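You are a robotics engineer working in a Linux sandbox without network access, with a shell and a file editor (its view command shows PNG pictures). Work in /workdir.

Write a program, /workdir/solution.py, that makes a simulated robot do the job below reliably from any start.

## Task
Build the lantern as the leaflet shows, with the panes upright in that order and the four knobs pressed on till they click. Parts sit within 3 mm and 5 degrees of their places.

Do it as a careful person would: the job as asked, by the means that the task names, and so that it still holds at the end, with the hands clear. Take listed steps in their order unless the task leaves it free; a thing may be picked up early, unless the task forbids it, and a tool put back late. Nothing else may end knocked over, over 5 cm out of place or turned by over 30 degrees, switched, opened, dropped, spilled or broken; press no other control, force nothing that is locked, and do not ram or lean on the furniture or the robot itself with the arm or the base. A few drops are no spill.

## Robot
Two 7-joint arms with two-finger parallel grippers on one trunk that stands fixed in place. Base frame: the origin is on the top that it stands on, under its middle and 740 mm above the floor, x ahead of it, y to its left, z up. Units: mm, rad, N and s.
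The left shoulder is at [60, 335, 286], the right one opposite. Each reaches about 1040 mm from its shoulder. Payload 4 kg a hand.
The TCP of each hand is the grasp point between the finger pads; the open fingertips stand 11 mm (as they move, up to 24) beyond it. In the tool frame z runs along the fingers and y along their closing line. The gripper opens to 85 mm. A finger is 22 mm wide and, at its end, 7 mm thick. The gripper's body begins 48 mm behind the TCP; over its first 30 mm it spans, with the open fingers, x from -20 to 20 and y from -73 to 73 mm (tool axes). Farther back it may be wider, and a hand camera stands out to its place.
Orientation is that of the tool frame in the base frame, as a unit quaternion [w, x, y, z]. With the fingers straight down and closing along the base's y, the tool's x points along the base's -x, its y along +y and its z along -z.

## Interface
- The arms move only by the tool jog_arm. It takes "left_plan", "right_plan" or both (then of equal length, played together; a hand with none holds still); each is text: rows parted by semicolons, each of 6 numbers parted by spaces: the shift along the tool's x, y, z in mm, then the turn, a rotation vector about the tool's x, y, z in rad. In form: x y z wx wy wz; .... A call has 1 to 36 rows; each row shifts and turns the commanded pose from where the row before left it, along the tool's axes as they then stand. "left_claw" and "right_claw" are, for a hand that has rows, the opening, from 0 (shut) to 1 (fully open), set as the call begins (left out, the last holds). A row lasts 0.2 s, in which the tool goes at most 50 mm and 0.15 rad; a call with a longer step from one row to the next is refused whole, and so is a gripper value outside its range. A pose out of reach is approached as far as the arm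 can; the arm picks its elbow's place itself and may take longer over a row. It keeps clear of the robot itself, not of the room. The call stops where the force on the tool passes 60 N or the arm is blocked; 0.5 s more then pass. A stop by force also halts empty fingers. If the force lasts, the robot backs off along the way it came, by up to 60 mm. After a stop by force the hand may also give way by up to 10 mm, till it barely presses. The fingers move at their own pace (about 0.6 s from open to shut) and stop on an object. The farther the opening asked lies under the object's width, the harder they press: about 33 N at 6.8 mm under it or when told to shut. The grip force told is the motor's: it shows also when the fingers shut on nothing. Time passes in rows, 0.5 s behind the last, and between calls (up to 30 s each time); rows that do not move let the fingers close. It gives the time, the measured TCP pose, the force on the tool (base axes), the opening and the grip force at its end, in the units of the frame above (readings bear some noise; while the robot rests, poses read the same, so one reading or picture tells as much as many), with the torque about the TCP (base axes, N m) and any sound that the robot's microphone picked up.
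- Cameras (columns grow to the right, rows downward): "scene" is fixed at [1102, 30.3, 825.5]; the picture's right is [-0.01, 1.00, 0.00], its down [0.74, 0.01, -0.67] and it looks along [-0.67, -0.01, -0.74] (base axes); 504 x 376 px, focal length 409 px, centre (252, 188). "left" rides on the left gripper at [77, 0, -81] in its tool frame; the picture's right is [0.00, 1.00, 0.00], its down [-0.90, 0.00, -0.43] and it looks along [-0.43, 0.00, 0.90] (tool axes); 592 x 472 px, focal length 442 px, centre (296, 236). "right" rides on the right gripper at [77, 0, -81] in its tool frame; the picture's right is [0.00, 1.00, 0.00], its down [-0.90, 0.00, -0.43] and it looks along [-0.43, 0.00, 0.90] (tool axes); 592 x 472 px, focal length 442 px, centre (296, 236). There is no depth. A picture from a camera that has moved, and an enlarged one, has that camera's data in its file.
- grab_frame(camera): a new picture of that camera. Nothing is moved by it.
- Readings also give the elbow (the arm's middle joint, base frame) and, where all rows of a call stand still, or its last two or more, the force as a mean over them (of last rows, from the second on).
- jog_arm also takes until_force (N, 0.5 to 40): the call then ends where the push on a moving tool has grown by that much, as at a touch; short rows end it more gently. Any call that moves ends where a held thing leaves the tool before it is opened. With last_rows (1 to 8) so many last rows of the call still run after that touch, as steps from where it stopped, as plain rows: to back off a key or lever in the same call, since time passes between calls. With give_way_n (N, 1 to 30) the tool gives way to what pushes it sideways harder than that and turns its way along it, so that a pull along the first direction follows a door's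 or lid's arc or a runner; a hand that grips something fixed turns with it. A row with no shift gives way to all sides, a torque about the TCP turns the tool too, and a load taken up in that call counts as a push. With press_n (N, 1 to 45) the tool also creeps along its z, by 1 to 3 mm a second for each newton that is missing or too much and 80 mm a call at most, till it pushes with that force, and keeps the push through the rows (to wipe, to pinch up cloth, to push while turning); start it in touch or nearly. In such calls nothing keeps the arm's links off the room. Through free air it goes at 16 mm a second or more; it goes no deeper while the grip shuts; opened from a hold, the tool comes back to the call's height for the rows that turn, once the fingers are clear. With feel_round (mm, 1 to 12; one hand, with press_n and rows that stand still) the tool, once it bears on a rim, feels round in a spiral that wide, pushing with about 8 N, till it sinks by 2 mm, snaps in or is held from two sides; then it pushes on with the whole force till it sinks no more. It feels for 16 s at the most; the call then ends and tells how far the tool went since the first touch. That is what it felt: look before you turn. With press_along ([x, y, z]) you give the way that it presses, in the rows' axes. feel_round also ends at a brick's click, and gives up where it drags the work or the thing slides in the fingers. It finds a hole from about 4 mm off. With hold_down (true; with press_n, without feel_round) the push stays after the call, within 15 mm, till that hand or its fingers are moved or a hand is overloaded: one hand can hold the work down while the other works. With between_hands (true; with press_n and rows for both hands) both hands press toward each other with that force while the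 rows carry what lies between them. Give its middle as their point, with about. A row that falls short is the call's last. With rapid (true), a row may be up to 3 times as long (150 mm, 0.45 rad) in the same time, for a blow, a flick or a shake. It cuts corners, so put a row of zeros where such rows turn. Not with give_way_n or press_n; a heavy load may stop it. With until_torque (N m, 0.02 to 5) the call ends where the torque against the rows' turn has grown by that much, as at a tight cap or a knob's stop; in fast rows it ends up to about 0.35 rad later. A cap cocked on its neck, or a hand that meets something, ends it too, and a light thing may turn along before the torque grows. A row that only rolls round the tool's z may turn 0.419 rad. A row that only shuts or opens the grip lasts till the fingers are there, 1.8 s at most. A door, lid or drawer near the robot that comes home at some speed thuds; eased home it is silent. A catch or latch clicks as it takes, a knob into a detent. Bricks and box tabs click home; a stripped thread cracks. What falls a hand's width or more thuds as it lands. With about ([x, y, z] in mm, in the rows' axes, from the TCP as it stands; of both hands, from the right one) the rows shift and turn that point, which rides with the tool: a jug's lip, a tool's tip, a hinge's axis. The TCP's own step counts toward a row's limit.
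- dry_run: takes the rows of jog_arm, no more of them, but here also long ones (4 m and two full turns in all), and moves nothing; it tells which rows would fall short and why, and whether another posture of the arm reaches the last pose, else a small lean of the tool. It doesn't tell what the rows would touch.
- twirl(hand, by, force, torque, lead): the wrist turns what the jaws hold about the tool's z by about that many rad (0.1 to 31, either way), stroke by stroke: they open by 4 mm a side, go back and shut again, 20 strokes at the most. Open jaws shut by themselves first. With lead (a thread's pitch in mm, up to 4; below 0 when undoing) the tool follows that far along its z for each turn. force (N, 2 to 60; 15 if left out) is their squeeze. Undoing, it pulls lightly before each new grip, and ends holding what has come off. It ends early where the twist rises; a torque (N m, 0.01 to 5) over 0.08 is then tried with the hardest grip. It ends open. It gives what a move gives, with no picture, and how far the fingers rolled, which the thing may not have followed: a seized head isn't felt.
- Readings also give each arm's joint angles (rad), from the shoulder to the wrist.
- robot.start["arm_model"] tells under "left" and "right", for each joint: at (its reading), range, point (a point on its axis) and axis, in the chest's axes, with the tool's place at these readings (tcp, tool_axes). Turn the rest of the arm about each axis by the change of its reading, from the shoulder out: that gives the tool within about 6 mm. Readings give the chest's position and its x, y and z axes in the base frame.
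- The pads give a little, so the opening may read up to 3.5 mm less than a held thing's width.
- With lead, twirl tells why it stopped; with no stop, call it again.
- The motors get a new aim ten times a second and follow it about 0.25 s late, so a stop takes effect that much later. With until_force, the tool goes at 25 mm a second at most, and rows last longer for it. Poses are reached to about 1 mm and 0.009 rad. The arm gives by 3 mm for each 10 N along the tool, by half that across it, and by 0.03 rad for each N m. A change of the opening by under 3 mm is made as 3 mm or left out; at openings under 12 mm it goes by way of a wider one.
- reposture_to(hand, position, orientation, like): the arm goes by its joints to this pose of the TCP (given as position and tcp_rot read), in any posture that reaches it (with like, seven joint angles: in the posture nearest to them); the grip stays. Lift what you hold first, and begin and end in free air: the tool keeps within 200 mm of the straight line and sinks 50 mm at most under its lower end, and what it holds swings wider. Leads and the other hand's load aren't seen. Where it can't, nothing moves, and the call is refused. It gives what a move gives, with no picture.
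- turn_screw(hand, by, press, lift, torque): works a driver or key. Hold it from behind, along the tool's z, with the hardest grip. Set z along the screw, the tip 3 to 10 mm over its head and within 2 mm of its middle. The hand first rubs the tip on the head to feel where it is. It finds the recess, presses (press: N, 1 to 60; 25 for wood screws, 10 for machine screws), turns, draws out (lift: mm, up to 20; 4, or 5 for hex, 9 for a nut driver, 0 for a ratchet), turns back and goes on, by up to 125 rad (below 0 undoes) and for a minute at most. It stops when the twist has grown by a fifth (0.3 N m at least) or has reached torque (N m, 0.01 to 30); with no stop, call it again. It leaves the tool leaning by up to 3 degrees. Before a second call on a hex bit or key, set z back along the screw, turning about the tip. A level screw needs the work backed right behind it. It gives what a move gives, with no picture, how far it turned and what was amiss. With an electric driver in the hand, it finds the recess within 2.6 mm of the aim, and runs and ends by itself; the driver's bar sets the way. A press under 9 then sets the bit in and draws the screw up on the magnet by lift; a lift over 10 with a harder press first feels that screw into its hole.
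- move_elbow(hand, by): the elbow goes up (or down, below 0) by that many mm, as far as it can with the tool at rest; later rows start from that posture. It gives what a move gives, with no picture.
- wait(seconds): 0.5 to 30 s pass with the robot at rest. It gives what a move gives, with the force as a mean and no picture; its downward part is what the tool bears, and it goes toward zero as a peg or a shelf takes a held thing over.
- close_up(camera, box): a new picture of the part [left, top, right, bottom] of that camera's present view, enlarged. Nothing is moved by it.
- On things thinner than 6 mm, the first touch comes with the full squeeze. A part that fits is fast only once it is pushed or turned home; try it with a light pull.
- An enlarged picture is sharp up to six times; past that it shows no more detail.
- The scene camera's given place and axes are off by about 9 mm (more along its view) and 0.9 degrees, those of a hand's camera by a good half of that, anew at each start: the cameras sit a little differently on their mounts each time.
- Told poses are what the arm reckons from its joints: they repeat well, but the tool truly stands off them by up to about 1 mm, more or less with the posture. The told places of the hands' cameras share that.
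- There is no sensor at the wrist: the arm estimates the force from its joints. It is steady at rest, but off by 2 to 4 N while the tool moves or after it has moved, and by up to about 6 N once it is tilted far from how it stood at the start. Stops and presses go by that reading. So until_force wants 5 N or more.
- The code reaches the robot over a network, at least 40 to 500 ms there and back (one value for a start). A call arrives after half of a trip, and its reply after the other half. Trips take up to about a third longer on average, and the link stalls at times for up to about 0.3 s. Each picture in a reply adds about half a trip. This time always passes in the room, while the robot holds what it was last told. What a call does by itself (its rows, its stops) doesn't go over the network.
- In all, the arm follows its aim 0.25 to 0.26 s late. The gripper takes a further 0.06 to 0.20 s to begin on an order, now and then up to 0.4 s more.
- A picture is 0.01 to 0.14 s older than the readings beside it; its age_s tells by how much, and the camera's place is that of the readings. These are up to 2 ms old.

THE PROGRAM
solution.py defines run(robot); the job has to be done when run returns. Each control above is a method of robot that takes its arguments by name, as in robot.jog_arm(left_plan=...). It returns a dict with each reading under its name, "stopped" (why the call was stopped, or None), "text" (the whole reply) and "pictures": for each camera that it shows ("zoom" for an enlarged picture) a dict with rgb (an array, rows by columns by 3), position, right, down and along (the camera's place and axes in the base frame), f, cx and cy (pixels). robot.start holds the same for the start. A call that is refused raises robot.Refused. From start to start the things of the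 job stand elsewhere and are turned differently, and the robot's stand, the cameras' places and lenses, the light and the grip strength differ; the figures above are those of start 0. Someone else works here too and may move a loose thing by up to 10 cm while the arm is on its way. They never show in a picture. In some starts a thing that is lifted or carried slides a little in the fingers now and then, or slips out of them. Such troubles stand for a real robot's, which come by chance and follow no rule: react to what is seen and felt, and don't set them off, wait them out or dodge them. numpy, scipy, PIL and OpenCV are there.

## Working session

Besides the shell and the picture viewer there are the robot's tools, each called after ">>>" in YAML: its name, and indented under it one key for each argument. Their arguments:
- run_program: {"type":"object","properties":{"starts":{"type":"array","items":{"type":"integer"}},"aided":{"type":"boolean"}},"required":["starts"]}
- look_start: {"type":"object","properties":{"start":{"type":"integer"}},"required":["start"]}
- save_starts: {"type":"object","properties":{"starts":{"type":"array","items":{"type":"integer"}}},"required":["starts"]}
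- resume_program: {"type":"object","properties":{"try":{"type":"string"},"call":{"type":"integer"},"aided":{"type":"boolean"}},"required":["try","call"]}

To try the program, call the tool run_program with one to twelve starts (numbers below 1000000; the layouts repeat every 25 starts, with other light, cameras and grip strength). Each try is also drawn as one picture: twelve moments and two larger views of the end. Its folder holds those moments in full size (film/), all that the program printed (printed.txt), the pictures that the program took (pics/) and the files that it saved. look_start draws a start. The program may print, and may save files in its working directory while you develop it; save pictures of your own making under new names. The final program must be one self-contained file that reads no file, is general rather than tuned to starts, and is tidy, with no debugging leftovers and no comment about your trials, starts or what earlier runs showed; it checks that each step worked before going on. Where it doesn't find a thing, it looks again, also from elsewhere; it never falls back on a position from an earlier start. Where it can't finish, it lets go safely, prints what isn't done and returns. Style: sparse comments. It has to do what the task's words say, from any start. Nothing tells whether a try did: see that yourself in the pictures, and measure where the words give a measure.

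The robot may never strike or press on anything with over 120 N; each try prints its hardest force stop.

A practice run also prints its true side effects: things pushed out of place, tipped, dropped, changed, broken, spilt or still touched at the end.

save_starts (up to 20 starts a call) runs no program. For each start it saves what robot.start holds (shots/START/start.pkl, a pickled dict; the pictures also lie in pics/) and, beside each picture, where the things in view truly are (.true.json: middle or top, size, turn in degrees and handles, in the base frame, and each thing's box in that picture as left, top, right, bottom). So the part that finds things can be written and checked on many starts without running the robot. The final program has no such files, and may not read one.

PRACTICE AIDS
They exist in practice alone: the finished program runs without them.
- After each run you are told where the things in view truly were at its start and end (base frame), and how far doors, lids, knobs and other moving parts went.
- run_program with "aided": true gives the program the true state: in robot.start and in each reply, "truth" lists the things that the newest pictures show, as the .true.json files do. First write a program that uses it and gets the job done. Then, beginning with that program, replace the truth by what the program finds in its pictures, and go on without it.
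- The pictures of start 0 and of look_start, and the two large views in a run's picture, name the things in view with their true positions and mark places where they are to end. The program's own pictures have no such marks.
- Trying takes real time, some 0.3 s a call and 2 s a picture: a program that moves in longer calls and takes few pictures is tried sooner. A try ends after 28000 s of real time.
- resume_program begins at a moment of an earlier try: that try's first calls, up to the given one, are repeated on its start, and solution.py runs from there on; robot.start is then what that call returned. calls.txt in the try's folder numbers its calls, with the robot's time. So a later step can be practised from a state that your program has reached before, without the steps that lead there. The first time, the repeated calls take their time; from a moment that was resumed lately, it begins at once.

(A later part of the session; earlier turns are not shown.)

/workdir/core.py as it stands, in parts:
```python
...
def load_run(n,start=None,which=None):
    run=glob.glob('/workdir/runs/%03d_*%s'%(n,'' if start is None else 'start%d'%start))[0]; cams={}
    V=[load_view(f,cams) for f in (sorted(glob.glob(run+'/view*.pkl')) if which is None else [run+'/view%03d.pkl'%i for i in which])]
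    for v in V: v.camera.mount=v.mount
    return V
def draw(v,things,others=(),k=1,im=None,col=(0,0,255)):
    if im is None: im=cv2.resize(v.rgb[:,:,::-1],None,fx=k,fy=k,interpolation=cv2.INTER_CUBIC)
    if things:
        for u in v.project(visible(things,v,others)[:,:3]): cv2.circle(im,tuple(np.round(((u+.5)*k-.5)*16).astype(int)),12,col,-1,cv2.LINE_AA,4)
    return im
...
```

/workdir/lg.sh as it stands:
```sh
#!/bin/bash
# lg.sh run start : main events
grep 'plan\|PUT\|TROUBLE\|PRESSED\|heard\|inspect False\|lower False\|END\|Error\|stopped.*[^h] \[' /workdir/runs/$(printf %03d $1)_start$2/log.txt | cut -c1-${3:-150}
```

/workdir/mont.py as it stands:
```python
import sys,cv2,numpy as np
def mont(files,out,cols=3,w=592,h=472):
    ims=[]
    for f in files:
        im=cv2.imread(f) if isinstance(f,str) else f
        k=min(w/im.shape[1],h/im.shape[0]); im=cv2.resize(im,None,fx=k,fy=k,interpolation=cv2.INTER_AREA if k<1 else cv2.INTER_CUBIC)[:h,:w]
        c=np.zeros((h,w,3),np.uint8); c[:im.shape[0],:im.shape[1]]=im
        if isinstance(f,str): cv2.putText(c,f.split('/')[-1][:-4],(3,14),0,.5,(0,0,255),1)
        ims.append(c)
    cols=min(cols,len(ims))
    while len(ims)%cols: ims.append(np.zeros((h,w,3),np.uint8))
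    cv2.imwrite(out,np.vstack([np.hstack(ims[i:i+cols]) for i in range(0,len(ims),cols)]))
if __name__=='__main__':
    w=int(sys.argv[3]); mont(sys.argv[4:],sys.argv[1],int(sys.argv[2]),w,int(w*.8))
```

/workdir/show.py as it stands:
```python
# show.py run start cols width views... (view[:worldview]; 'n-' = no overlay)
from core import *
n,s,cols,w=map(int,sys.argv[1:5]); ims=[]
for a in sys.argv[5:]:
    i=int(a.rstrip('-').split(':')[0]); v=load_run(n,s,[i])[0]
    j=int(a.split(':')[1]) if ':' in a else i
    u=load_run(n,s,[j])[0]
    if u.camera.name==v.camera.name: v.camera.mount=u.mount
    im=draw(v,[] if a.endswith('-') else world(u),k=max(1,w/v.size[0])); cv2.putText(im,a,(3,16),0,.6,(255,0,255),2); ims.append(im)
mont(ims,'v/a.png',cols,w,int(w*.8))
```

>>> run_program:
  starts: [5,7,8,18,1,9]
  aided: true

```text
start 5: the program ran to its end; ended at 1287 s after 688 calls; force stops 0; side effects: none; picture: runs/016_start5/film.png
truly, at the start (base frame, mm): lantern base middle [444.0, 59.0, 10.0], turned 16.0 degrees; battery tealight middle [346.0, -123.0, 34.0], turned -55.0 degrees; lantern post middle [146.0, -107.0, 69.0], turned 50.0 degrees; lantern post middle [180.0, -67.0, 69.0], turned 50.0 degrees; lantern post middle [214.0, -28.0, 69.0], turned 50.0 degrees; lantern post middle [247.0, 12.0, 69.0], turned 50.0 degrees; blossom pane middle [524.0, 190.0, 59.0], turned 46.0 degrees; sun pane middle [608.0, 110.0, 59.0], turned 46.0 degrees; leaf pane middle [482.0, 230.0, 59.0], turned 46.0 degrees; snowflake pane middle [566.0, 150.0, 59.0], turned 46.0 degrees; lantern frame middle [708.0, 264.0, 14.0], turned 153.0 degrees; lantern knob middle [271.0, -305.0, 11.0], turned -109.0 degrees; lantern knob middle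 [206.0, -198.0, 27.0], turned 134.0 degrees; lantern knob middle [207.0, -106.0, 27.0], turned -73.0 degrees; lantern knob middle [286.0, -205.0, 27.0], turned 158.0 degrees; lantern leaflet middle [249.0, 253.0, 133.0], turned 45.0 degrees
truly, at the end (base frame, mm): lantern base middle [435.0, 60.0, 10.0], turned 21.0 degrees; lantern post middle [458.0, 114.0, 73.0], turned -160.0 degrees; lantern post middle [380.0, 84.0, 73.0], turned -69.0 degrees; lantern post middle [489.0, 36.0, 73.0], turned 112.0 degrees; lantern post middle [411.0, 5.0, 73.0], turned 21.0 degrees; blossom pane middle [451.0, 21.0, 70.0], turned 21.0 degrees; sun pane middle [474.0, 75.0, 70.0], turned 112.0 degrees; leaf pane middle [419.0, 99.0, 70.0], turned 21.0 degrees; snowflake pane middle [396.0, 45.0, 70.0], turned 112.0 degrees; lantern frame middle [435.0, 60.0, 125.0], turned 111.0 degrees; lantern knob middle [489.0, 36.0, 141.0], turned -73.0 degrees; lantern knob middle [411.0, 5.0, 141.0], turned 142.0 degrees; lantern knob middle [459.0, 114.0, 141.0], turned -142.0 degrees; lantern knob middle [380.0, 84.0, 141.0], turned 179.0 degrees; lantern leaflet middle [249.0, 253.0, 133.0], turned 45.0 degrees
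The lantern is built.

start 7: the program ran to its end; ended at 1038 s after 605 calls; force stops 0; side effects: none; picture: runs/016_start7/film.png
truly, at the start (base frame, mm): lantern base middle [433.0, 69.0, 10.0], turned 61.0 degrees; battery tealight middle [350.0, -143.0, 34.0], turned 38.0 degrees; lantern post middle [142.0, -106.0, 69.0], turned 43.0 degrees; lantern post middle [180.0, -71.0, 69.0], turned 43.0 degrees; lantern post middle [218.0, -36.0, 69.0], turned 43.0 degrees; lantern post middle [256.0, 0.0, 69.0], turned 43.0 degrees; blossom pane middle [535.0, 197.0, 59.0], turned 45.0 degrees; sun pane middle [617.0, 116.0, 59.0], turned 45.0 degrees; leaf pane middle [493.0, 238.0, 59.0], turned 45.0 degrees; snowflake pane middle [576.0, 157.0, 59.0], turned 45.0 degrees; lantern frame middle [703.0, 267.0, 14.0], turned 121.0 degrees; lantern knob middle [198.0, -149.0, 27.0], turned -158.0 degrees; lantern knob middle [111.0, -141.0, 11.0], turned 92.0 degrees; lantern knob middle [236.0, -83.0, 27.0], turned 180.0 degrees; lantern knob middle [308.0, -255.0, 11.0], turned -53.0 degrees; lantern pane board middle [607.0, 231.0, 13.0], turned 45.0 degrees
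truly, at the end (base frame, mm): lantern base middle [432.0, 68.0, 10.0], turned 62.0 degrees; lantern post middle [415.0, 125.0, 73.0], turned -119.0 degrees; lantern post middle [489.0, 86.0, 73.0], turned 152.0 degrees; lantern post middle [375.0, 51.0, 73.0], turned -28.0 degrees; lantern post middle [449.0, 11.0, 73.0], turned 62.0 degrees; blossom pane middle [395.0, 88.0, 70.0], turned 62.0 degrees; sun pane middle [412.0, 31.0, 70.0], turned -28.0 degrees; leaf pane middle [470.0, 49.0, 70.0], turned 62.0 degrees; snowflake pane middle [452.0, 105.0, 70.0], turned -28.0 degrees; lantern frame middle [432.0, 68.0, 125.0], turned 62.0 degrees; lantern knob middle [415.0, 126.0, 141.0], turned -169.0 degrees; lantern knob middle [375.0, 51.0, 141.0], turned 84.0 degrees; lantern knob middle [489.0, 86.0, 141.0], turned 165.0 degrees; lantern knob middle [450.0, 11.0, 141.0], turned 12.0 degrees; lantern leaflet middle [267.0, 269.0, 133.0], turned 50.0 degrees
The lantern is built.

start 8: the program ran to its end; ended at 1300 s after 589 calls; force stops 0; side effects: lantern knob3 is still touched; picture: runs/016_start8/film.png
truly, at the start (base frame, mm): lantern base middle [411.0, 3.0, 10.0], turned 43.0 degrees; battery tealight middle [328.0, -154.0, 34.0], turned -16.0 degrees; lantern post middle [146.0, -186.0, 69.0], turned 45.0 degrees; lantern post middle [183.0, -149.0, 69.0], turned 45.0 degrees; lantern post middle [220.0, -112.0, 69.0], turned 45.0 degrees; lantern post middle [257.0, -76.0, 69.0], turned 45.0 degrees; blossom pane middle [543.0, 138.0, 59.0], turned 41.0 degrees; sun pane middle [618.0, 50.0, 59.0], turned 41.0 degrees; leaf pane middle [505.0, 182.0, 59.0], turned 41.0 degrees; snowflake pane middle [581.0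, 94.0, 59.0], turned 41.0 degrees; lantern frame middle [660.0, 234.0, 14.0], turned 140.0 degrees; lantern knob middle [356.0, -267.0, 11.0], turned 169.0 degrees; lantern knob middle [281.0, -207.0, 27.0], turned 26.0 degrees; lantern knob middle [323.0, -230.0, 27.0], turned -135.0 degrees; lantern leaflet middle [296.0, 210.0, 133.0], turned 45.0 degrees; lantern post board middle [255.0, -184.0, 8.0], turned 45.0 degrees
truly, at the end (base frame, mm): lantern base middle [411.0, 3.0, 10.0], turned 44.0 degrees; lantern post middle [412.0, 62.0, 73.0], turned -136.0 degrees; lantern post middle [351.0, 4.0, 73.0], turned -46.0 degrees; lantern post middle [470.0, 1.0, 73.0], turned 134.0 degrees; lantern post middle [409.0, -57.0, 73.0], turned 44.0 degrees; blossom pane middle [381.0, 33.0, 70.0], turned 44.0 degrees; sun pane middle [381.0, -26.0, 70.0], turned 134.0 degrees; leaf pane middle [440.0, -28.0, 70.0], turned 44.0 degrees; snowflake pane middle [441.0, 32.0, 70.0], turned -46.0 degrees; lantern frame middle [411.0, 3.0, 125.0], turned 134.0 degrees; lantern knob middle [412.0, 62.0, 141.0], turned 42.0 degrees; lantern knob middle [323.0, -231.0, 27.0], turned -135.0 degrees; lantern knob middle [500.0, -139.0, 39.0], turned -131.0 degrees; lantern post board middle [255.0, -185.0, 8.0], turned 45.0 degrees; lantern pane board middle [618.0, 166.0, 13.0], turned 41.0 degrees; lantern leaflet middle [296.0, 210.0, 133.0], turned 45.0 degrees
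   return step()
  File "solution.py", line 1638, in attempt
    if not self.put(part):
           ~~~~~~~~^^^^^^
  File "solution.py", line 1697, in g
    r = f(*a, **k); after(r, *a, **k); return r
  File "solution.py", line 1496, in put
    _, target, opening = self.planner(part).place(arm, grasp, self.places(part, grasp))
                                                              ~~~~~~~~~~~^^^^^^^^^^^^^
  File "solution.py", line 1408, in places
    return [(0, seat) for seat in self.seats(part.shape) * fit_to_mount] + self.stopovers(part, grasp)
                                  ~~~~~~~~~~~~~~~~~~~~~~~^~~~~~~~~~~~~~
TypeError: can't multiply sequence by non-int of type 'numpy.bool'

start 18: the program ran to its end; ended at 1386 s after 514 calls; force stops 0; side effects: none; picture: runs/016_start18/film.png
truly, at the start (base frame, mm): lantern base middle [529.0, -217.0, 10.0], turned -16.0 degrees; battery tealight middle [347.0, -304.0, 34.0], turned -14.0 degrees; lantern post middle [172.0, -135.0, 69.0], turned 0.0 degrees; lantern post middle [224.0, -135.0, 69.0], turned 0.0 degrees; lantern post middle [276.0, -135.0, 69.0], turned 0.0 degrees; lantern post middle [328.0, -135.0, 69.0], turned 0.0 degrees; blossom pane middle [681.0, -169.0, 59.0], turned -5.0 degrees; sun pane middle [672.0, -285.0, 59.0], turned -5.0 degrees; leaf pane middle [686.0, -111.0, 59.0], turned -5.0 degrees; snowflake pane middle [677.0, -227.0, 59.0], turned -5.0 degrees; lantern frame middle [822.0, -285.0, 14.0], turned 33.0 degrees; lantern knob middle [242.0, -198.0, 27.0], turned 43.0 degrees; lantern knob middle [231.0, -308.0, 27.0], turned -103.0 degrees; lantern leaflet middle [480.0, 45.0, 133.0], turned 2.0 degrees; lantern pane board middle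 [754.0, -203.0, 13.0], turned -5.0 degrees
truly, at the end (base frame, mm): lantern base middle [529.0, -217.0, 10.0], turned -16.0 degrees; lantern post middle [582.0, -188.0, 73.0], turned 164.0 degrees; lantern post middle [501.0, -165.0, 73.0], turned -106.0 degrees; lantern post middle [559.0, -269.0, 73.0], turned 74.0 degrees; lantern post middle [477.0, -246.0, 73.0], turned -16.0 degrees; blossom pane middle [518.0, -257.0, 70.0], turned -16.0 degrees; sun pane middle [570.0, -228.0, 70.0], turned 74.0 degrees; leaf pane middle [541.0, -176.0, 70.0], turned -16.0 degrees; snowflake pane middle [489.0, -205.0, 70.0], turned 74.0 degrees; lantern frame middle [530.0, -217.0, 125.0], turned -16.0 degrees; lantern knob middle [242.0, -199.0, 27.0], turned 43.0 degrees; lantern knob middle [582.0, -188.0, 141.0], turned 25.0 degrees; lantern knob middle [231.0, -308.0, 27.0], turned -103.0 degrees; lantern knob middle [129.0, -248.0, 11.0], turned -170.0 degrees
Not done: the knob lies where no hand can take it. Still to be mounted: knob, knob, knob.

start 1: the program ran to its end; ended at 614 s after 303 calls; force stops 0; side effects: lantern light broken; picture: runs/016_start1/film.png
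truly, at the start (base frame, mm): lantern base middle [458.0, -179.0, 10.0], turned 12.0 degrees; battery tealight middle [313.0, -233.0, 34.0], turned 106.0 degrees; lantern post middle [172.0, -135.0, 69.0], turned 0.0 degrees; lantern post middle [224.0, -135.0, 69.0], turned 0.0 degrees; lantern post middle [276.0, -135.0, 69.0], turned 0.0 degrees; lantern post middle [328.0, -135.0, 69.0], turned 0.0 degrees; blossom pane middle [701.0, -181.0, 59.0], turned -5.0 degrees; sun pane middle [691.0, -297.0, 59.0], turned -5.0 degrees; leaf pane middle [707.0, -124.0, 59.0], turned -5.0 degrees; snowflake pane middle [696.0, -239.0, 59.0], turned -5.0 degrees; lantern frame middle [851.0, -214.0, 14.0], turned 81.0 degrees; lantern knob middle [213.0, -354.0, 11.0], turned -135.0 degrees; lantern knob middle [141.0, -252.0, 27.0], turned -143.0 degrees; lantern knob middle [259.0, -266.0, 27.0], turned -160.0 degrees; lantern leaflet middle [467.0, 53.0, 133.0], turned -3.0 degrees; lantern pane board middle [774.0, -216.0, 13.0], turned -5.0 degrees
truly, at the end (base frame, mm): lantern base middle [458.0, -179.0, 10.0], turned 12.0 degrees; battery tealight middle [313.0, -234.0, 34.0], turned 105.0 degrees; lantern post middle [172.0, -135.0, 69.0], turned 0.0 degrees; lantern post middle [224.0, -135.0, 69.0], turned 0.0 degrees; lantern post middle [276.0, -135.0, 69.0], turned 0.0 degrees; lantern post middle [328.0, -135.0, 69.0], turned 0.0 degrees; blossom pane middle [701.0, -181.0, 59.0], turned -5.0 degrees; sun pane middle [691.0, -297.0, 59.0], turned -5.0 degrees; leaf pane middle [707.0, -124.0, 59.0], turned -5.0 degrees; snowflake pane middle [696.0, -239.0, 59.0], turned -5.0 degrees; lantern frame middle [851.0, -214.0, 14.0], turned 81.0 degrees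; lantern knob middle [213.0, -354.0, 11.0], turned -135.0 degrees; lantern knob middle [141.0, -252.0, 27.0], turned -143.0 degrees; lantern knob middle [259.0, -266.0, 27.0], turned -160.0 degrees
Not done: the tealight lies where no hand can take it. Still to be mounted: tealight, post, post, post, post, blossom pane, sun pane, leaf pane, snowflake pane, frame, knob, knob, knob, knob.

start 9: the program ran to its end; ended at 935 s after 429 calls; force stops 1, the hardest at 60 N; side effects: none; picture: runs/016_start9/film.png
truly, at the start (base frame, mm): lantern base middle [478.0, -180.0, 10.0], turned -20.0 degrees; battery tealight middle [429.0, -263.0, 13.0], turned -45.0 degrees; lantern post middle [172.0, -135.0, 69.0], turned 0.0 degrees; lantern post middle [224.0, -135.0, 69.0], turned 0.0 degrees; lantern post middle [276.0, -135.0, 69.0], turned 0.0 degrees; lantern post middle [328.0, -135.0, 69.0], turned 0.0 degrees; blossom pane middle [691.0, -177.0, 59.0], turned -16.0 degrees; sun pane middle [658.0, -288.0, 59.0], turned -16.0 degrees; leaf pane middle [707.0, -121.0, 59.0], turned -16.0 degrees; snowflake pane middle [675.0, -233.0, 59.0], turned -16.0 degrees; lantern frame middle [848.0, -269.0, 14.0], turned -95.0 degrees; lantern knob middle [198.0, -263.0, 27.0], turned 68.0 degrees; lantern knob middle [214.0, -201.0, 27.0], turned 43.0 degrees; lantern knob middle [265.0, -199.0, 27.0], turned -103.0 degrees; lantern leaflet middle [477.0, 54.0, 133.0], turned 1.0 degrees; lantern post board middle [250.0, -210.0, 8.0], turned 0.0 degrees
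truly, at the end (base frame, mm): lantern base middle [478.0, -180.0, 10.0], turned -20.0 degrees; battery tealight middle [478.0, -181.0, 33.0], turned 72.0 degrees; lantern post middle [90.0, -37.0, 8.0], turned 126.0 degrees; lantern post middle [453.0, -126.0, 73.0], turned -109.0 degrees; lantern post middle [504.0, -234.0, 73.0], turned 70.0 degrees; lantern post middle [425.0, -205.0, 73.0], turned -19.0 degrees; blossom pane middle [691.0, -177.0, 59.0], turned -16.0 degrees; sun pane middle [658.0, -288.0, 59.0], turned -16.0 degrees; leaf pane middle [707.0, -121.0, 59.0], turned -16.0 degrees; snowflake pane middle [675.0, -233.0, 59.0], turned -16.0 degrees; lantern frame middle [848.0, -269.0, 14.0], turned -95.0 degrees; lantern knob middle [126.0, -149.0, 11.0], turned 54.0 degrees; lantern knob middle [198.0, -263.0, 27.0], turned 68.0 degrees; lantern knob middle [214.0, -201.0, 27.0], turned 43.0 degrees; lantern knob middle [265.0, -199.0, 27.0], turned -103.0 degrees; lantern post board middle [250.0, -210.0, 8.0], turned 0.0 degrees
Not done: the post lies where no hand can take it. Still to be mounted: post, blossom pane, sun pane, leaf pane, snowflake pane, frame, knob, knob, knob, knob.
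The arm was not parked: the right arm found no free way.
```

```bash
cd /workdir
grep -v 'sightings\|STATE' runs/016_start1/log.txt | cut -c1-170 | head -40; echo; ./lg.sh 16 9 | head -40
```

```text
[c13 t29 v2]   likeliest 3 base c[ 455.2 -172.3    7.2] yaw11.6 lean0.0/0 0.64 0.96
[c13 t29 v2]   likeliest 2 base c[ 455.2 -172.3    7.2] yaw11.6 lean0.0/0 0.63 0.96
[c13 t29 v2] inspect True base c[ 455.2 -172.3    7.2] yaw11.6 lean0.0/0
[c13 t29 v2]   likeliest 5 leaflet c[473.4  32.7 133.9] yaw-3.9 lean62.0/-94 0.53 0.69
[c31 t57 v8]   calibrate [0.1  0.12 0.14 0.22 0.13] [ 3.22 -2.72 -7.45] [ 0.38  0.19 -0.31] base c[ 458.4 -179.7    9.7] yaw11.9 lean0.0/0
[c31 t57 v8]   calibrate [0.09 0.11 0.03 0.13 0.22 0.13] [ 3.21 -2.77 -7.47] [ 0.37  0.19 -0.31] base c[ 458.4 -179.7    9.7] yaw11.9 lean0.0/0
[c37 t67 v10]   likeliest 3 pane rack c[ 774.9 -217.1   53.2] yaw-5.2 lean0.0/0 0.65 0.62
[c37 t67 v10]   likeliest 2 pane rack c[ 774.9 -217.1   53.2] yaw-5.2 lean0.0/0 0.65 0.62
[c37 t67 v10] inspect True pane rack c[ 774.9 -217.1   53.2] yaw-5.2 lean0.0/0
[c40 t78 v11]   no way to [322.47   1.11 431.47   0.18   0.3    2.6 ]
[c43 t83 v12]   likeliest 3 post rack c[ 250.8 -211.6   65.6] yaw-0.0 lean0.0/0 0.57 0.64
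[c43 t83 v12]   likeliest 2 post rack c[ 250.8 -211.6   65.6] yaw-0.0 lean0.0/0 0.57 0.64
[c43 t83 v12]   likeliest 2 post rack c[ 250.8 -211.6   65.6] yaw-0.0 lean0.0/0 0.57 0.64
[c43 t83 v12]   likeliest 2 post rack c[ 250.8 -211.6   65.6] yaw-0.0 lean0.0/0 0.57 0.64
[c43 t83 v12] inspect True post rack c[ 250.8 -211.6   65.6] yaw-0.0 lean0.0/0
[c50 t104 v14]   likeliest 3 tealight c[ 313.7 -233.4   31.6] yaw-51.5 lean1.2/-120 0.67 0.83
[c50 t104 v14]   likeliest 3 tealight c[ 313.7 -233.4   31.6] yaw-51.5 lean1.2/-120 0.67 0.83
[c50 t104 v14] inspect True tealight c[ 313.7 -233.4   31.6] yaw-51.5 lean0.0/-120
[c50 t104 v14] plan 0.62 right tilt 0 [ 0.    0.   29.38] 51 [271.45   0.36  45.91   0.     0.     0.05] cpu 28
[c58 t121 v15] TROUBLE the fingers did not close well on the tealight
[c65 t128 v17]   likeliest 3 tealight c[ 313.9 -235.3   31. ] yaw-51.5 lean2.5/146 0.5 0.86
[c65 t128 v17]   likeliest 3 tealight c[ 313.9 -235.4   31. ] yaw-51.5 lean2.6/147 0.5 0.86
[c65 t128 v17]   likeliest 3 tealight c[ 313.9 -235.4   31. ] yaw-51.5 lean2.5/147 0.5 0.86
[c65 t128 v17]   likeliest 3 tealight c[ 314.  -235.4   30.9] yaw-51.5 lean2.6/147 0.5 0.86
[c65 t128 v17] inspect True tealight c[ 314.  -235.4   30.9] yaw-51.4 lean0.0/147
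[c65 t128 v17] plan 0.71 right tilt 0 [ 0.    0.   29.38] 51 [270.98   0.36  45.23   0.     0.    -0.73] cpu 33
[c73 t145 v18] TROUBLE the fingers did not close well on the tealight
[c80 t153 v20]   likeliest 3 tealight c[ 312.9 -234.1   30.9] yaw-51.4 lean3.4/-84 0.48 0.83
[c80 t153 v20]   likeliest 3 tealight c[ 312.9 -233.7   17.2] yaw-51.5 lean179.0/-62 0.53 0.9
[c80 t153 v20]   likeliest 3 tealight c[ 312.9 -233.7   17.2] yaw-51.5 lean179.0/-62 0.53 0.9
[c80 t153 v20]   likeliest 3 tealight c[ 312.9 -233.7   17.2] yaw-51.5 lean179.0/-62 0.53 0.9
[c80 t153 v20] inspect True tealight c[ 312.9 -233.7   17.2] yaw-51.5 lean179.0/-62
[c80 t153 v20] TROUBLE the tealight lies where no hand can take it
[c86 t189 v22]   likeliest 3 tealight c[ 312.7 -233.7   17.6] yaw-51.5 lean178.4/-138 0.45 0.88
[c86 t189 v22]   likeliest 3 tealight c[ 312.8 -234.2   31.6] yaw-51.4 lean3.3/-96 0.43 0.83
[c86 t189 v22]   likeliest 3 tealight c[ 313.2 -236.4   32.4] yaw-51.5 lean2.6/92 0.42 0.85
[c86 t189 v22]   likeliest 3 tealight c[ 312.8 -234.2   31.6] yaw-51.5 lean3.3/-95 0.43 0.83
[c86 t189 v22] inspect True tealight c[ 312.8 -234.2   31.6] yaw-51.5 lean0.0/85
[c86 t189 v22] plan 0.93 right tilt 0 [ 0.    0.   29.38] 51 [270.33   0.36  45.87   0.     0.     1.36] cpu 71
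[c94 t209 v23] TROUBLE the fingers did not close well on the tealight

[c50 t107 v14] plan 21.87 left tilt 105 [17.75 -0.    6.24] 51 [698.83  -1.02  32.76   0.59  -0.1   -2.09] cpu 35
[c81 t169 v21]     jog_arm stopped in row 19 (left hand): the held thing left the tool; the commanded pose is now the measured one []
[c81 t169 v21] TROUBLE the tealight slipped out of the fingers
[c93 t184 v25] plan 16.92 right tilt 90 [18.38 -0.    5.5 ] 51 [542.06   0.22  33.43  -0.8   -0.18   1.56] cpu 50
[c96 t207 v25] TROUBLE the right arm found no free way
[c102 t217 v27] plan 15.59 right tilt 90 [15.38 -0.    5.5 ] 51 [543.51   0.22  31.86  -0.8   -0.19  -1.58] cpu 64
[c102 t217 v27] TROUBLE the right arm found no free way
[c108 t235 v29] plan 18.01 right tilt 105 [14.85 -0.    7.02] 51 [543.91   0.22  30.38  -0.54  -0.18   1.63] cpu 76
[c108 t235 v29] TROUBLE the right arm found no free way
[c114 t254 v31] plan 19.54 right tilt 90 [15.38 -0.    5.5 ] 51 [543.82   0.22  31.52  -0.8   -0.19  -1.58] cpu 90
[c114 t254 v31] TROUBLE the right arm found no free way
[c120 t273 v33] plan 20.75 right tilt 90 [18.38 -0.    5.5 ] 51 [543.31   0.22  33.48  -0.8   -0.18   1.56] cpu 102
[c120 t273 v33] TROUBLE the right arm found no free way
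[c126 t292 v35] plan 21.09 right tilt 105 [-3.84 14.35  7.02] 51 [546.52   0.22  30.38  -0.53  -0.02   1.5 ] cpu 115
[c126 t292 v35] TROUBLE the right arm found no free way
[c132 t311 v37] plan 22.44 right tilt 90 [ 0.   15.38  5.5 ] 51 [542.28   0.22  31.44  -0.8   -0.3   -1.51] cpu 129
[c132 t311 v37] TROUBLE the right arm found no free way
[c138 t330 v39] plan 22.94 right tilt 135 [ 0.   10.87  0.13] 51 [543.21   0.2   31.89   0.    -0.24  -1.43] cpu 141
[c153 t368 v41] PUT False tealight c[ 469.4 -339.7   14.3] yaw-90.3 lean135.3/180 [158.67  15.3    9.08] [135.24   5.44   2.19]
[c153 t368 v41] TROUBLE the tealight does not sit in its place
[c159 t372 v43] plan 17.07 right tilt 105 [ 4.59 17.15  6.24] 51 [403.11  -0.04  32.5    0.28  -0.5   -2.97] cpu 150
[c159 t372 v43] TROUBLE the right arm found no free way
[c165 t387 v45] plan 19.03 left tilt 105 [-4.59 17.15  6.24] 51 [777.24  -1.03  31.89   0.29  -0.51  -2.21] cpu 160
[c176 t423 v46] TROUBLE the left arm found no free way
[c178 t431 v46]     jog_arm stopped in row 29 (left hand): the force on the tool passed its limit at 60 N (the readings are from after the stop); the 
[c178 t431 v46] TROUBLE the left arm did not arrive (stopped in row 29 (left hand): the force on the tool passed its limit at 60 N (the readings are f
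[c185 t448 v47] PUT False tealight c[ 483.3 -350.4   27.2] yaw4.6 lean44.7/-75 [  15.82 -158.98    0.43] [42.67 13.26  5.03]
[c185 t448 v47] TROUBLE the tealight does not sit in its place
[c194 t467 v49] plan 0.62 right tilt 0 [ 0.    0.   29.38] 51 [424.71  -0.03  29.77   0.     0.     0.11] cpu 166
[c214 t498 v56] PUT True tealight c[ 478.8 -180.1   31.7] yaw-109.7 lean1.2/-11 [0.45 0.01 0.35] [-1.23 -0.2   0.1 ]
[c223 t509 v59] plan 0.14 right tilt 0 [ 0.  0. 90.] 30 [332.14   0.63 106.02  -0.     0.    -0.63] cpu 173
[c240 t540 v64]   lower False [ 0.09  0.29 17.68] [-0.14  0.57  0.23]
[c247 t551 v68] PUT True post c[ 425.  -204.9   73. ] yaw-19.5 lean0.1/27 [-0.3   0.27  0.21] [-0.07  0.06  0.24]
[c257 t564 v71] plan 0.26 right tilt 0 [ 0.  0. 90.] 30 [291.7    0.74 105.54   0.    -0.    -0.74] cpu 179
[c278 t607 v78] PUT True post c[ 504.4 -233.    72.7] yaw70.1 lean0.3/97 [ 0.06 -0.34  0.4 ] [-0.15  0.31 -0.26]
[c288 t621 v81] plan 0.69 right tilt 0 [ 0.  0. 98.] 30 [255.36   0.87 113.81   0.     0.     0.69] cpu 186
[c309 t663 v88] PUT True post c[ 453.3 -125.7   72.5] yaw-109.5 lean0.3/-10 [-0.26 -0.05  0.63] [-0.3  -0.05  0.09]
[c316 t675 v90] plan 0.83 right tilt 0 [ 0.  0. 90.] 30 [225.23   1.05 106.4   -0.03   0.     2.11] cpu 192
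[c321 t687 v91] TROUBLE the fingers did not get round the post
[c331 t704 v94] plan 0.91 right tilt 0 [ 0.  0. 90.] 30 [225.66   1.05 105.66   0.    -0.     0.51] cpu 198
```

View /workdir/runs/016_start1/film.png

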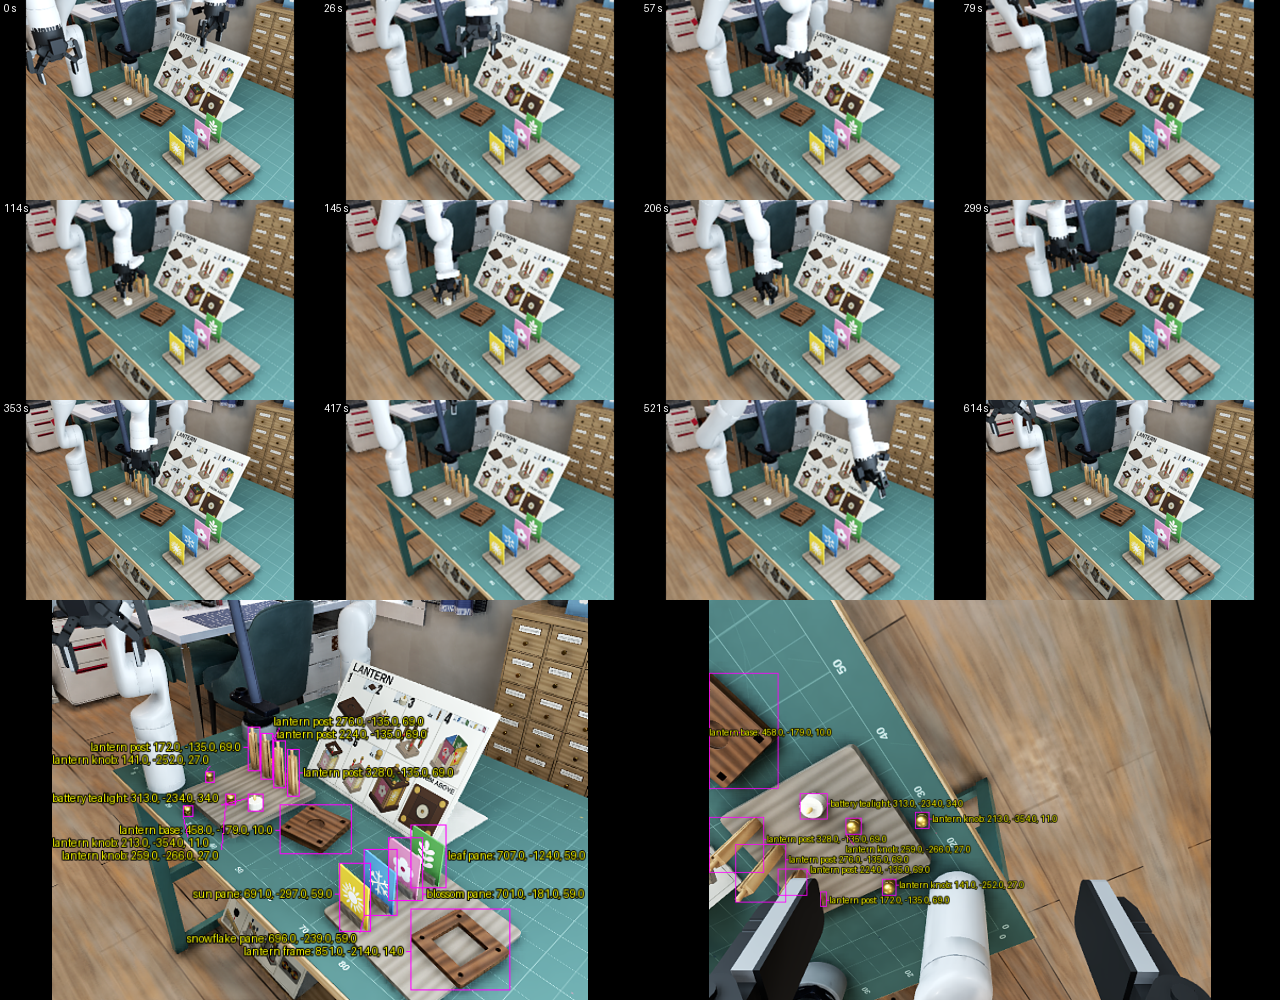

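```bash
cd /workdir; python3 show.py 16 1 4 360 14- 15- 16- 17-; grep -h 'took tealight' runs/01[46]*/log.txt | cut -c1-120; grep 'jog_arm' runs/016_start1/log.txt | head -3 | cut -c1-200
```

```text
[c57 t120 v15] took tealight c[ 328.9 -222.    63. ] yaw170.3 lean0.4/-61 width 36.4
[c59 t145 v15] took tealight c[ 346.6 -304.    62.4] yaw3.6 lean0.0/0 width 36.5
[c58 t118 v15] took tealight c[ 347.9 -123.5   62.2] yaw-122.1 lean0.1/21 width 36.3
[c112 t235 v33] took tealight c[ 350.7 -143.1   61.9] yaw146.4 lean0.3/-77 width 36.1
[c164 t384 v53] took tealight c[ 329.6 -153.7   61.8] yaw-131.5 lean0.3/-10 width 35.8
[c79 t164 v21] took tealight c[ 429.3 -263.1   44.2] yaw-165.6 lean136.3/173 width 36.4
[c146 t354 v40] took tealight c[ 594.1 -216.8   44.7] yaw-159.6 lean135.1/96 width 35.9
[c176 t423 v46] took tealight c[ 468.1 -339.6   43.7] yaw-88.6 lean134.7/-177 width 36.9
[c202 t482 v50] took tealight c[ 485. -343.   46.] yaw-130.4 lean0.4/-121 width 36.4
```

View /workdir/v/a.png

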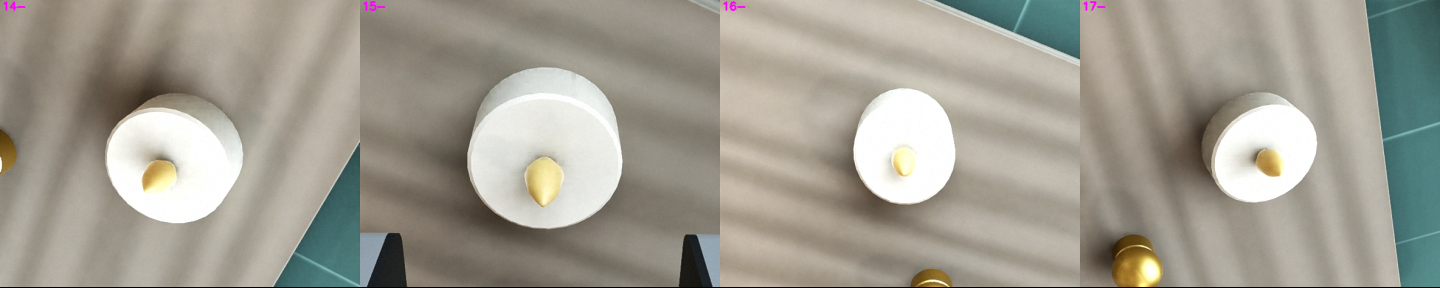

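```bash
cd /workdir; sed -n '/^\[c176/,/^\[c185/p' runs/016_start9/log.txt | cut -c1-330; ./lg.sh 16 9 | sed -n '41,52p'; echo; ./lg.sh 16 5 130 | grep -v 'plan\|PUT True\|heard: snap\|PRESSED True'; echo; ./lg.sh 16 7 130 | grep -v 'plan\|PUT True\|heard: snap\|PRESSED True'
```

```text
[c176 t423 v46] took tealight c[ 468.1 -339.6   43.7] yaw-88.6 lean134.7/-177 width 36.9
[c176 t423 v46]   no way to [748.25  -0.45  57.97  -0.35  -0.99  -0.34]
[c176 t423 v46] TROUBLE the left arm found no free way
[c178 t431 v46]     jog_arm stopped in row 29 (left hand): the force on the tool passed its limit at 60 N (the readings are from after the stop); the commanded pose is now the measured one []
[c178 t431 v46] TROUBLE the left arm did not arrive (stopped in row 29 (left hand): the force on the tool passed its limit at 60 N (the readings are from after the stop); the commanded pose is now the measured one)
[c180 t438 v46]   arrived off [ 2.84 -4.5  -4.22] 0.02081500146902134
[c181 t438 v47]   gauge 1 0.76 [ 1.49  0.03 -0.47] [-0.04  0.96  0.13]
[c181 t438 v47]   off [-2.01 13.53 22.51] [-1.8  -0.77  0.81] drift [0. 0. 0.] 1
[c183 t444 v47]     jog_arm stopped in row 10 (left hand): touch []
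[c183 t444 v47]   lower True [-0.12  2.27  2.62] [-0.34 -0.04  0.43]
[c185 t448 v47] PUT False tealight c[ 483.3 -350.4   27.2] yaw4.6 lean44.7/-75 [  15.82 -158.98    0.43] [42.67 13.26  5.03]
[c331 t704 v94] TROUBLE the right arm found no free way
[c340 t723 v97] plan 1.19 right tilt 0 [ 0.  0. 90.] 30 [225.61   1.05 105.71  -0.    -0.    -1.06] cpu 204
[c340 t723 v97] TROUBLE the right arm found no free way
[c349 t738 v100] plan 1.3 right tilt 0 [ 0.  0. 90.] 30 [225.77   1.05 105.36  -0.     0.    -2.64] cpu 210
[c360 t765 v101]     jog_arm stopped in row 10 (right hand): the held thing left the tool; the commanded pose is now the measured one ['heard: thud']
[c360 t765 v101] TROUBLE the post slipped out of the fingers
[c372 t784 v105] TROUBLE the post lies where no hand can take it
[c381 t815 v108] TROUBLE the post lies where no hand can take it
[c387 t829 v110] TROUBLE the post lies where no hand can take it
[c393 t844 v112] TROUBLE the post lies where no hand can take it
[c399 t859 v114] TROUBLE the post lies where no hand can take it
[c405 t874 v116] TROUBLE the post lies where no hand can take it

[c276 t468 v90]   lower False [  0.7    0.37 105.38] [-0.18 -0.1   0.23]
[c280 t484 v92]   lower False [ -0.13  -0.24 105.03] [-0.2  -0.06  0.02]
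[c284 t499 v94]   lower False [  0.17   0.15 104.68] [-0.21 -0.05 -0.35]
[c291 t516 v98]   lower False [  0.06   0.87 105.33] [ 0.36  0.09 -0.14]
[c298 t534 v102]   lower False [ -0.05  -0.15 104.85] [-0.19  0.23 -0.11]
[c305 t551 v106]   lower False [  0.31  -0.74 104.76] [ 0.33  0.12 -0.23]
[c312 t569 v110]   lower False [ -0.15  -0.03 104.1 ] [ 0.29 -0.16  0.2 ]
[c319 t576 v114]   lower False [ -0.05   0.71 107.99] [ 0.06 -0.04  0.04]
[c319 t576 v114] TROUBLE the leaf pane does not go in
[c329 t599 v118]   lower False [  0.61   0.38 104.6 ] [ 0.01 -0.07 -0.08]
[c333 t614 v120]   lower False [ -0.16  -0.01 107.23] [ 0.05 -0.01 -0.16]
[c337 t630 v122]   lower False [  0.64   0.07 105.42] [ 0.02 -0.26 -0.22]
[c341 t645 v124]   lower False [  0.7   -0.03 103.97] [ 0.04 -0.2  -0.41]
[c348 t663 v128]   lower False [ -0.04   0.8  104.73] [ 0.15  0.01 -0.1 ]
[c355 t680 v132]   lower False [ -1.3   -0.43 106.98] [ 0.1   0.33 -0.06]
[c359 t695 v134]   lower False [  0.23   0.63 107.07] [-0.04 -0.14 -0.14]
[c363 t711 v136]   lower False [  0.36   0.48 105.66] [ 0.01 -0.03 -0.18]
[c367 t726 v138]   lower False [  0.75  -0.05 105.48] [ 0.03  0.05 -0.05]
[c371 t742 v140]   lower False [  0.89   0.01 105.46] [ 0.01 -0.16 -0.23]
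[c374 t744 v142] TROUBLE the leaf pane does not go in
[c384 t768 v146]   lower False [ -0.78   0.06 107.09] [0.04 0.26 0.06]
[c391 t786 v150]   lower False [  0.99   1.   105.37] [0.06 0.07 0.18]
[c395 t801 v152]   lower False [  0.67  -0.21 105.31] [ 0.01 -0.09  0.13]
[c490 t956 v184] TROUBLE the knob is no longer where it was seen
[c499 t965 v187] inspect False knob c[ 206.8 -106.    27.5] yaw0.9 lean0.0/-166
[c539 t1031 v201] TROUBLE the right arm did not arrive (None)
[c581 t1098 v215] TROUBLE the right arm did not arrive (None)
[c622 t1164 v230] TROUBLE the right arm did not arrive (None)
[c632 t1177 v234] inspect False knob c[178.1 617.3  11.3] yaw37.3 lean140.0/-53
[c641 t1192 v237] inspect False knob c[195.8 605.   27.3] yaw38.5 lean140.0/-52
[c686 t1286 v252] TROUBLE the right arm did not arrive (None)
[c688 t1287 v252] END cpu 184.487922449

[c14 t38 v2] inspect False base c[432.5  67.9   9.7] yaw151.1 lean0.0/0
[c20 t48 v4] inspect False base c[708.8 266.6   9.7] yaw121.2 lean0.0/0
[c27 t63 v7] inspect False base c[433.5  66.8   9.7] yaw154.1 lean0.0/0
[c33 t72 v9] inspect False base c[707.4 266.6   9.7] yaw121.7 lean0.0/0
[c42 t94 v12] inspect False base c[   9.3 -451.3    9.7] yaw-81.7 lean0.0/0
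[c48 t103 v14] inspect False base c[  55.7 -453.5    9.7] yaw-148.6 lean0.0/0
[c52 t115 v15] inspect False base c[ -71.9 -296.9    9.7] yaw143.4 lean0.0/0
[c58 t127 v17] inspect False base c[ 158.8 -573.7    9.7] yaw152.1 lean0.0/0
[c187 t347 v61]   lower False [ 0.49 -0.76 18.  ] [-0.02 -0.03  0.08]
[c228 t416 v77]   lower False [ 0.11  0.31 18.08] [-0.08  0.1  -0.67]
[c475 t835 v164] TROUBLE the right arm did not arrive (None)
[c509 t887 v176] TROUBLE a knob was not felt on its pin
[c522 t906 v180] TROUBLE the right arm did not arrive (None)
[c562 t972 v194] TROUBLE the right arm did not arrive (None)
[c603 t1036 v208] TROUBLE the right arm did not arrive (None)
[c605 t1038 v208] END cpu 145.672036227
```

```bash
cd /workdir; ./lg.sh 16 8 130 | grep -v 'plan\|PUT True\|heard: snap\|PRESSED True'; echo; ./lg.sh 16 18 130 | grep -v 'plan\|PUT True\|heard: snap\|PRESSED True' | head -12; grep 'inspect True knob' runs/016_start18/log.txt | head -3 | cut -c1-100; grep -h 'arrived off' runs/016*/log.txt | wc -l;  grep -h 'arrived off' runs/016*/log.txt | head -5 | cut -c1-100
```

```text
[c39 t86 v11] TROUBLE the right camera could not be measured
[c72 t151 v23] TROUBLE the right camera could not be measured
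[c105 t216 v35] TROUBLE the right camera could not be measured
[c144 t310 v48] inspect False tealight c[ 331.9 -152.9   31.1] yaw-155.9 lean0.0/0
[c267 t582 v89]   lower False [ 0.2   0.08 18.02] [ 0.2  -0.15 -0.09]
[c350 t741 v117] TROUBLE the right arm found no free way
[c412 t862 v139]   lower False [ -0.33   0.59 105.63] [0.05 0.04 0.31]
[c507 t1047 v172] TROUBLE the right arm did not arrive (None)
[c534 t1126 v177] PUT False knob c[ 509.1 -101.7    8.8] yaw-82.8 lean82.4/-174 [ 110.57   22.94 -122.51] [ 81.51 -12.29   1.23]
[c534 t1126 v177] TROUBLE the knob does not sit in its place
[c560 t1206 v182] PUT False knob c[552.6 -47.   12.6] yaw-43.5 lean84.9/-135 [  97.25   11.24 -118.3 ] [ 82.28 -20.92   1.14]
[c560 t1206 v182] TROUBLE the knob does not sit in its place
[c569 t1217 v185] TROUBLE the right arm found no free way
[c589 t1299 v190] TROUBLE the knob has shifted in the fingers
TypeError: can't multiply sequence by non-int of type 'numpy.bool'
[c589 t1299 v190] END cpu 269.294174522

[c165 t341 v53]   lower False [ 0.05 -0.22 17.66] [-0.57 -0.43  0.17]
[c384 t766 v132] TROUBLE the right arm did not arrive (None)
[c393 t780 v135] TROUBLE the knob lies where no hand can take it
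[c402 t821 v138] TROUBLE the knob lies where no hand can take it
[c412 t869 v141] TROUBLE the knob lies where no hand can take it
[c422 t918 v144] TROUBLE the knob lies where no hand can take it
[c432 t966 v147] TROUBLE the knob lies where no hand can take it
[c442 t1014 v150] TROUBLE the knob lies where no hand can take it
[c452 t1062 v153] TROUBLE the knob lies where no hand can take it
[c462 t1111 v156] TROUBLE the knob lies where no hand can take it
[c472 t1159 v159] TROUBLE the knob lies where no hand can take it
[c482 t1208 v162] TROUBLE the knob lies where no hand can take it
[c350 t704 v119] inspect True knob c[136.4 -77.3  10.7] yaw158.7 lean0.0/177
[c393 t780 v135] inspect True knob c[ 128.2 -247.7   11.2] yaw-113.0 lean0.0/95
[c402 t821 v138] inspect True knob c[ 128.4 -247.7   11.5] yaw-113.0 lean0.0/-94
3
[c9 t29 v0]   arrived off [-2.09  0.77  2.13] 0.010355520759147295
[c180 t438 v46]   arrived off [ 2.84 -4.5  -4.22] 0.02081500146902134
[c188 t460 v47]   arrived off [-4.07 -0.09 -2.5 ] 0.007253496592279591
```

```bash
cd /workdir
sed -n '/^\[c321/,/^\[c322/p' runs/016_start9/log.txt | head -2 | cut -c1-150;  sed -n '/^\[c50[0-9]/p;/^\[c51[0-9]/p' runs/016_start7/log.txt | cut -c1-130; head -7 runs/016_start7/log.txt | cut -c1-130; grep -B3 'inspect True base' runs/016_start7/log.txt | cut -c1-130; grep 'calibrate' runs/016_start8/log.txt | cut -c1-170; grep -B2 'inspect False tea' runs/016_start8/log.txt | cut -c1-130; grep -h 'pressed' runs/016_start{5,8,18}/log.txt | cut -c1-100 | head; grep -B1 'lower False' runs/016_start5/log.txt | grep -o 'row [0-9]*' | sort | uniq -c
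```

```text
[c321 t687 v91]     dry_run None ['right hand would fall short: row 1 (row 1: joint 1 at its end (1 is at the shoulder); short by 19.0 mm and 0.0 rad;
[c321 t687 v91] TROUBLE the fingers did not get round the post
[c500 t876 v172]     jog_arm stopped in row 18 (right hand): touch []
[c500 t876 v172]   lower True [1.48 0.73 1.78] [-0.1  -0.15  0.3 ]
[c504 t880 v174]   watch 2 base c[431.8  68.2   9.5] yaw-118.7 lean0.0/0 [0.7, 0.74]
[c504 t880 v174] PUT True knob c[488.7  85.8 143.5] yaw46.7 lean1.1/-150 [0.74 0.23 1.91] [-0.32 -1.05  0.34]
[c504 t880 v174] STATE 13
[c508 t882 v176]   watch 2 base c[431.8  68.1   9.5] yaw-118.7 lean0.0/0 [0.66, 0.75]
[c509 t887 v176] TROUBLE a knob was not felt on its pin
[c514 t890 v178]   watch 2 base c[431.7  68.2   9.4] yaw-118.8 lean0.0/0 [0.68, 0.75]
[c515 t895 v178]     jog_arm stopped in row 17 (right hand): touch []
[c516 t897 v178]     jog_arm None ['heard: snap']
[c516 t897 v178]   pressed 25 [490.75  89.04 175.25] [-1.6, -1.2, 23.8] 0.0
[c519 t899 v180]   watch 2 base c[431.7  67.8   9.3] yaw-118.8 lean0.0/0 [0.67, 0.73]
[c519 t899 v180] PRESSED True
[c7 t21 v0] sightings ['base c[432.5  67.9   9.7] yaw151.1 lean0.0/0', 'base c[708.8 266.6   9.7] yaw121.2 lean0.0/0']
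[c14 t38 v2]   likeliest 3 base c[411.6  67.4  10.1] yaw-28.8 lean0.0/0 0.24 0.87
[c14 t38 v2]   likeliest 2 base c[411.6  67.4  10.1] yaw-28.7 lean0.0/0 0.24 0.87
[c14 t38 v2]   likeliest 2 base c[411.6  67.4  10.1] yaw-28.8 lean0.0/0 0.24 0.87
[c14 t38 v2]   likeliest 2 base c[411.6  67.4  10.1] yaw-28.7 lean0.0/0 0.24 0.87
[c14 t38 v2] inspect False base c[432.5  67.9   9.7] yaw151.1 lean0.0/0
[c20 t48 v4]   likeliest 3 base c[683.4 264.    9.3] yaw-59.2 lean0.0/0 0.2 0.49
[c67 t146 v20]   likeliest 2 base c[448.5  70.6   3.9] yaw-120.0 lean0.0/0 0.34 0.93
[c67 t146 v20]   likeliest 2 base c[448.6  70.7   0. ] yaw-119.0 lean0.0/0 0.45 0.93
[c67 t146 v20]   likeliest 2 base c[448.6  70.8  -1.6] yaw-119.0 lean0.0/0 0.49 0.95
[c67 t146 v20] inspect True base c[448.6  70.8  -1.6] yaw-119.0 lean0.0/0
[c32 t77 v8]   calibrate None [0. 0. 0.] [0. 0. 0.] base c[421.7   3.3   3.8] yaw43.1 lean0.0/0
[c32 t77 v8]   calibrate None [0. 0. 0.] [0. 0. 0.] base c[421.7   3.3   3.8] yaw43.1 lean0.0/0
[c65 t142 v20]   calibrate None [0. 0. 0.] [0. 0. 0.] base c[421.6   3.1   3.5] yaw43.1 lean0.0/0
[c65 t142 v20]   calibrate None [0. 0. 0.] [0. 0. 0.] base c[421.6   3.1   3.5] yaw43.1 lean0.0/0
[c98 t207 v32]   calibrate None [0. 0. 0.] [0. 0. 0.] base c[421.7   3.2   3.8] yaw43.1 lean0.0/0
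[c98 t207 v32]   calibrate None [0. 0. 0.] [0. 0. 0.] base c[421.7   3.2   3.8] yaw43.1 lean0.0/0
[c131 t273 v44]   calibrate [0.08 0.15 0.2  0.18] [ 8.54 -0.6  -9.32] [ 0.18 -0.23 -0.01] base c[413.2   3.5   9.7] yaw43.2 lean0.0/0
[c131 t273 v44]   calibrate [0.25 0.23 0.32 0.24 0.1  0.24] [  7.33   0.06 -10.43] [ 0.3   0.03 -0.11] base c[413.1   3.5   9.7] yaw43.3 lean0.0/0
[c439 t917 v149]   calibrate [0.31 0.28 0.33 0.38 0.28 0.29] [-6.02 -3.75 12.04] [-0.23 -0.22  0.01] base c[411.2   2.1   9.7] yaw43.8 lean0.0/0
[c439 t917 v149]   calibrate [0.31 0.28 0.33 0.38 0.28 0.29] [-6.02 -3.75 12.04] [-0.23 -0.22  0.01] base c[411.2   2.1   9.7] yaw43.8 lean0.0/0
[c144 t310 v48]   likeliest 3 tealight c[ 331.9 -152.9   31.1] yaw-155.9 lean0.0/0 0.0 0.0
[c144 t310 v48]   likeliest 3 tealight c[ 331.9 -152.9   31.1] yaw-155.9 lean0.0/0 0.0 0.0
[c144 t310 v48] inspect False tealight c[ 331.9 -152.9   31.1] yaw-155.9 lean0.0/0
[c534 t1024 v199]   pressed 25 [381.45  84.76 176.  ] [-0.6, -2.2, 25.3] 0.0
[c574 t1088 v213]   pressed 25 [492.55  39.09 176.83] [-0.5, -2.5, 25.4] 0.0
[c575 t1090 v213]   pressed 35 [493.95  39.69 175.83] [-2.4, -4.5, 34.3] 0.0
[c616 t1149 v227]   pressed 25 [412.56   5.42 176.16] [-1.1, -2.8, 25.5] 0.0
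[c679 t1273 v250]   pressed 25 [461.14 117.43 177.02] [-2.5, -2.6, 24.3] 0.0
[c680 t1274 v250]   pressed 35 [462.04 117.93 175.62] [-0.5, -2.4, 35.5] 0.0
[c502 t1039 v170]   pressed 25 [415.17  63.5  176.08] [-0.3, -1.6, 24.1] 0.0
[c379 t757 v130]   pressed 25 [ 584.55 -187.73  176.01] [-1.2, -1.4, 24.8] 0.0
      1 row 11
      5 row 30
     10 row 31
      5 row 32
```

```bash
cd /workdir; cat > t.py <<'E'
from core import *
ims=[]
for n,s,ids in ((16,7,[1,2]),(16,8,[3,4,5,6,7,8,47,48]),(16,5,[184,185])):
    for i in ids:
        v=load_run(n,s,[i])[0]; im=draw(v,[]); cv2.putText(im,'%d/%d'%(s,i),(3,26),0,1,(255,0,255),2); ims.append(im)
mont(ims,'v/a.png',4,400,320)
E
python3 t.py
```

```text
(no output)
```

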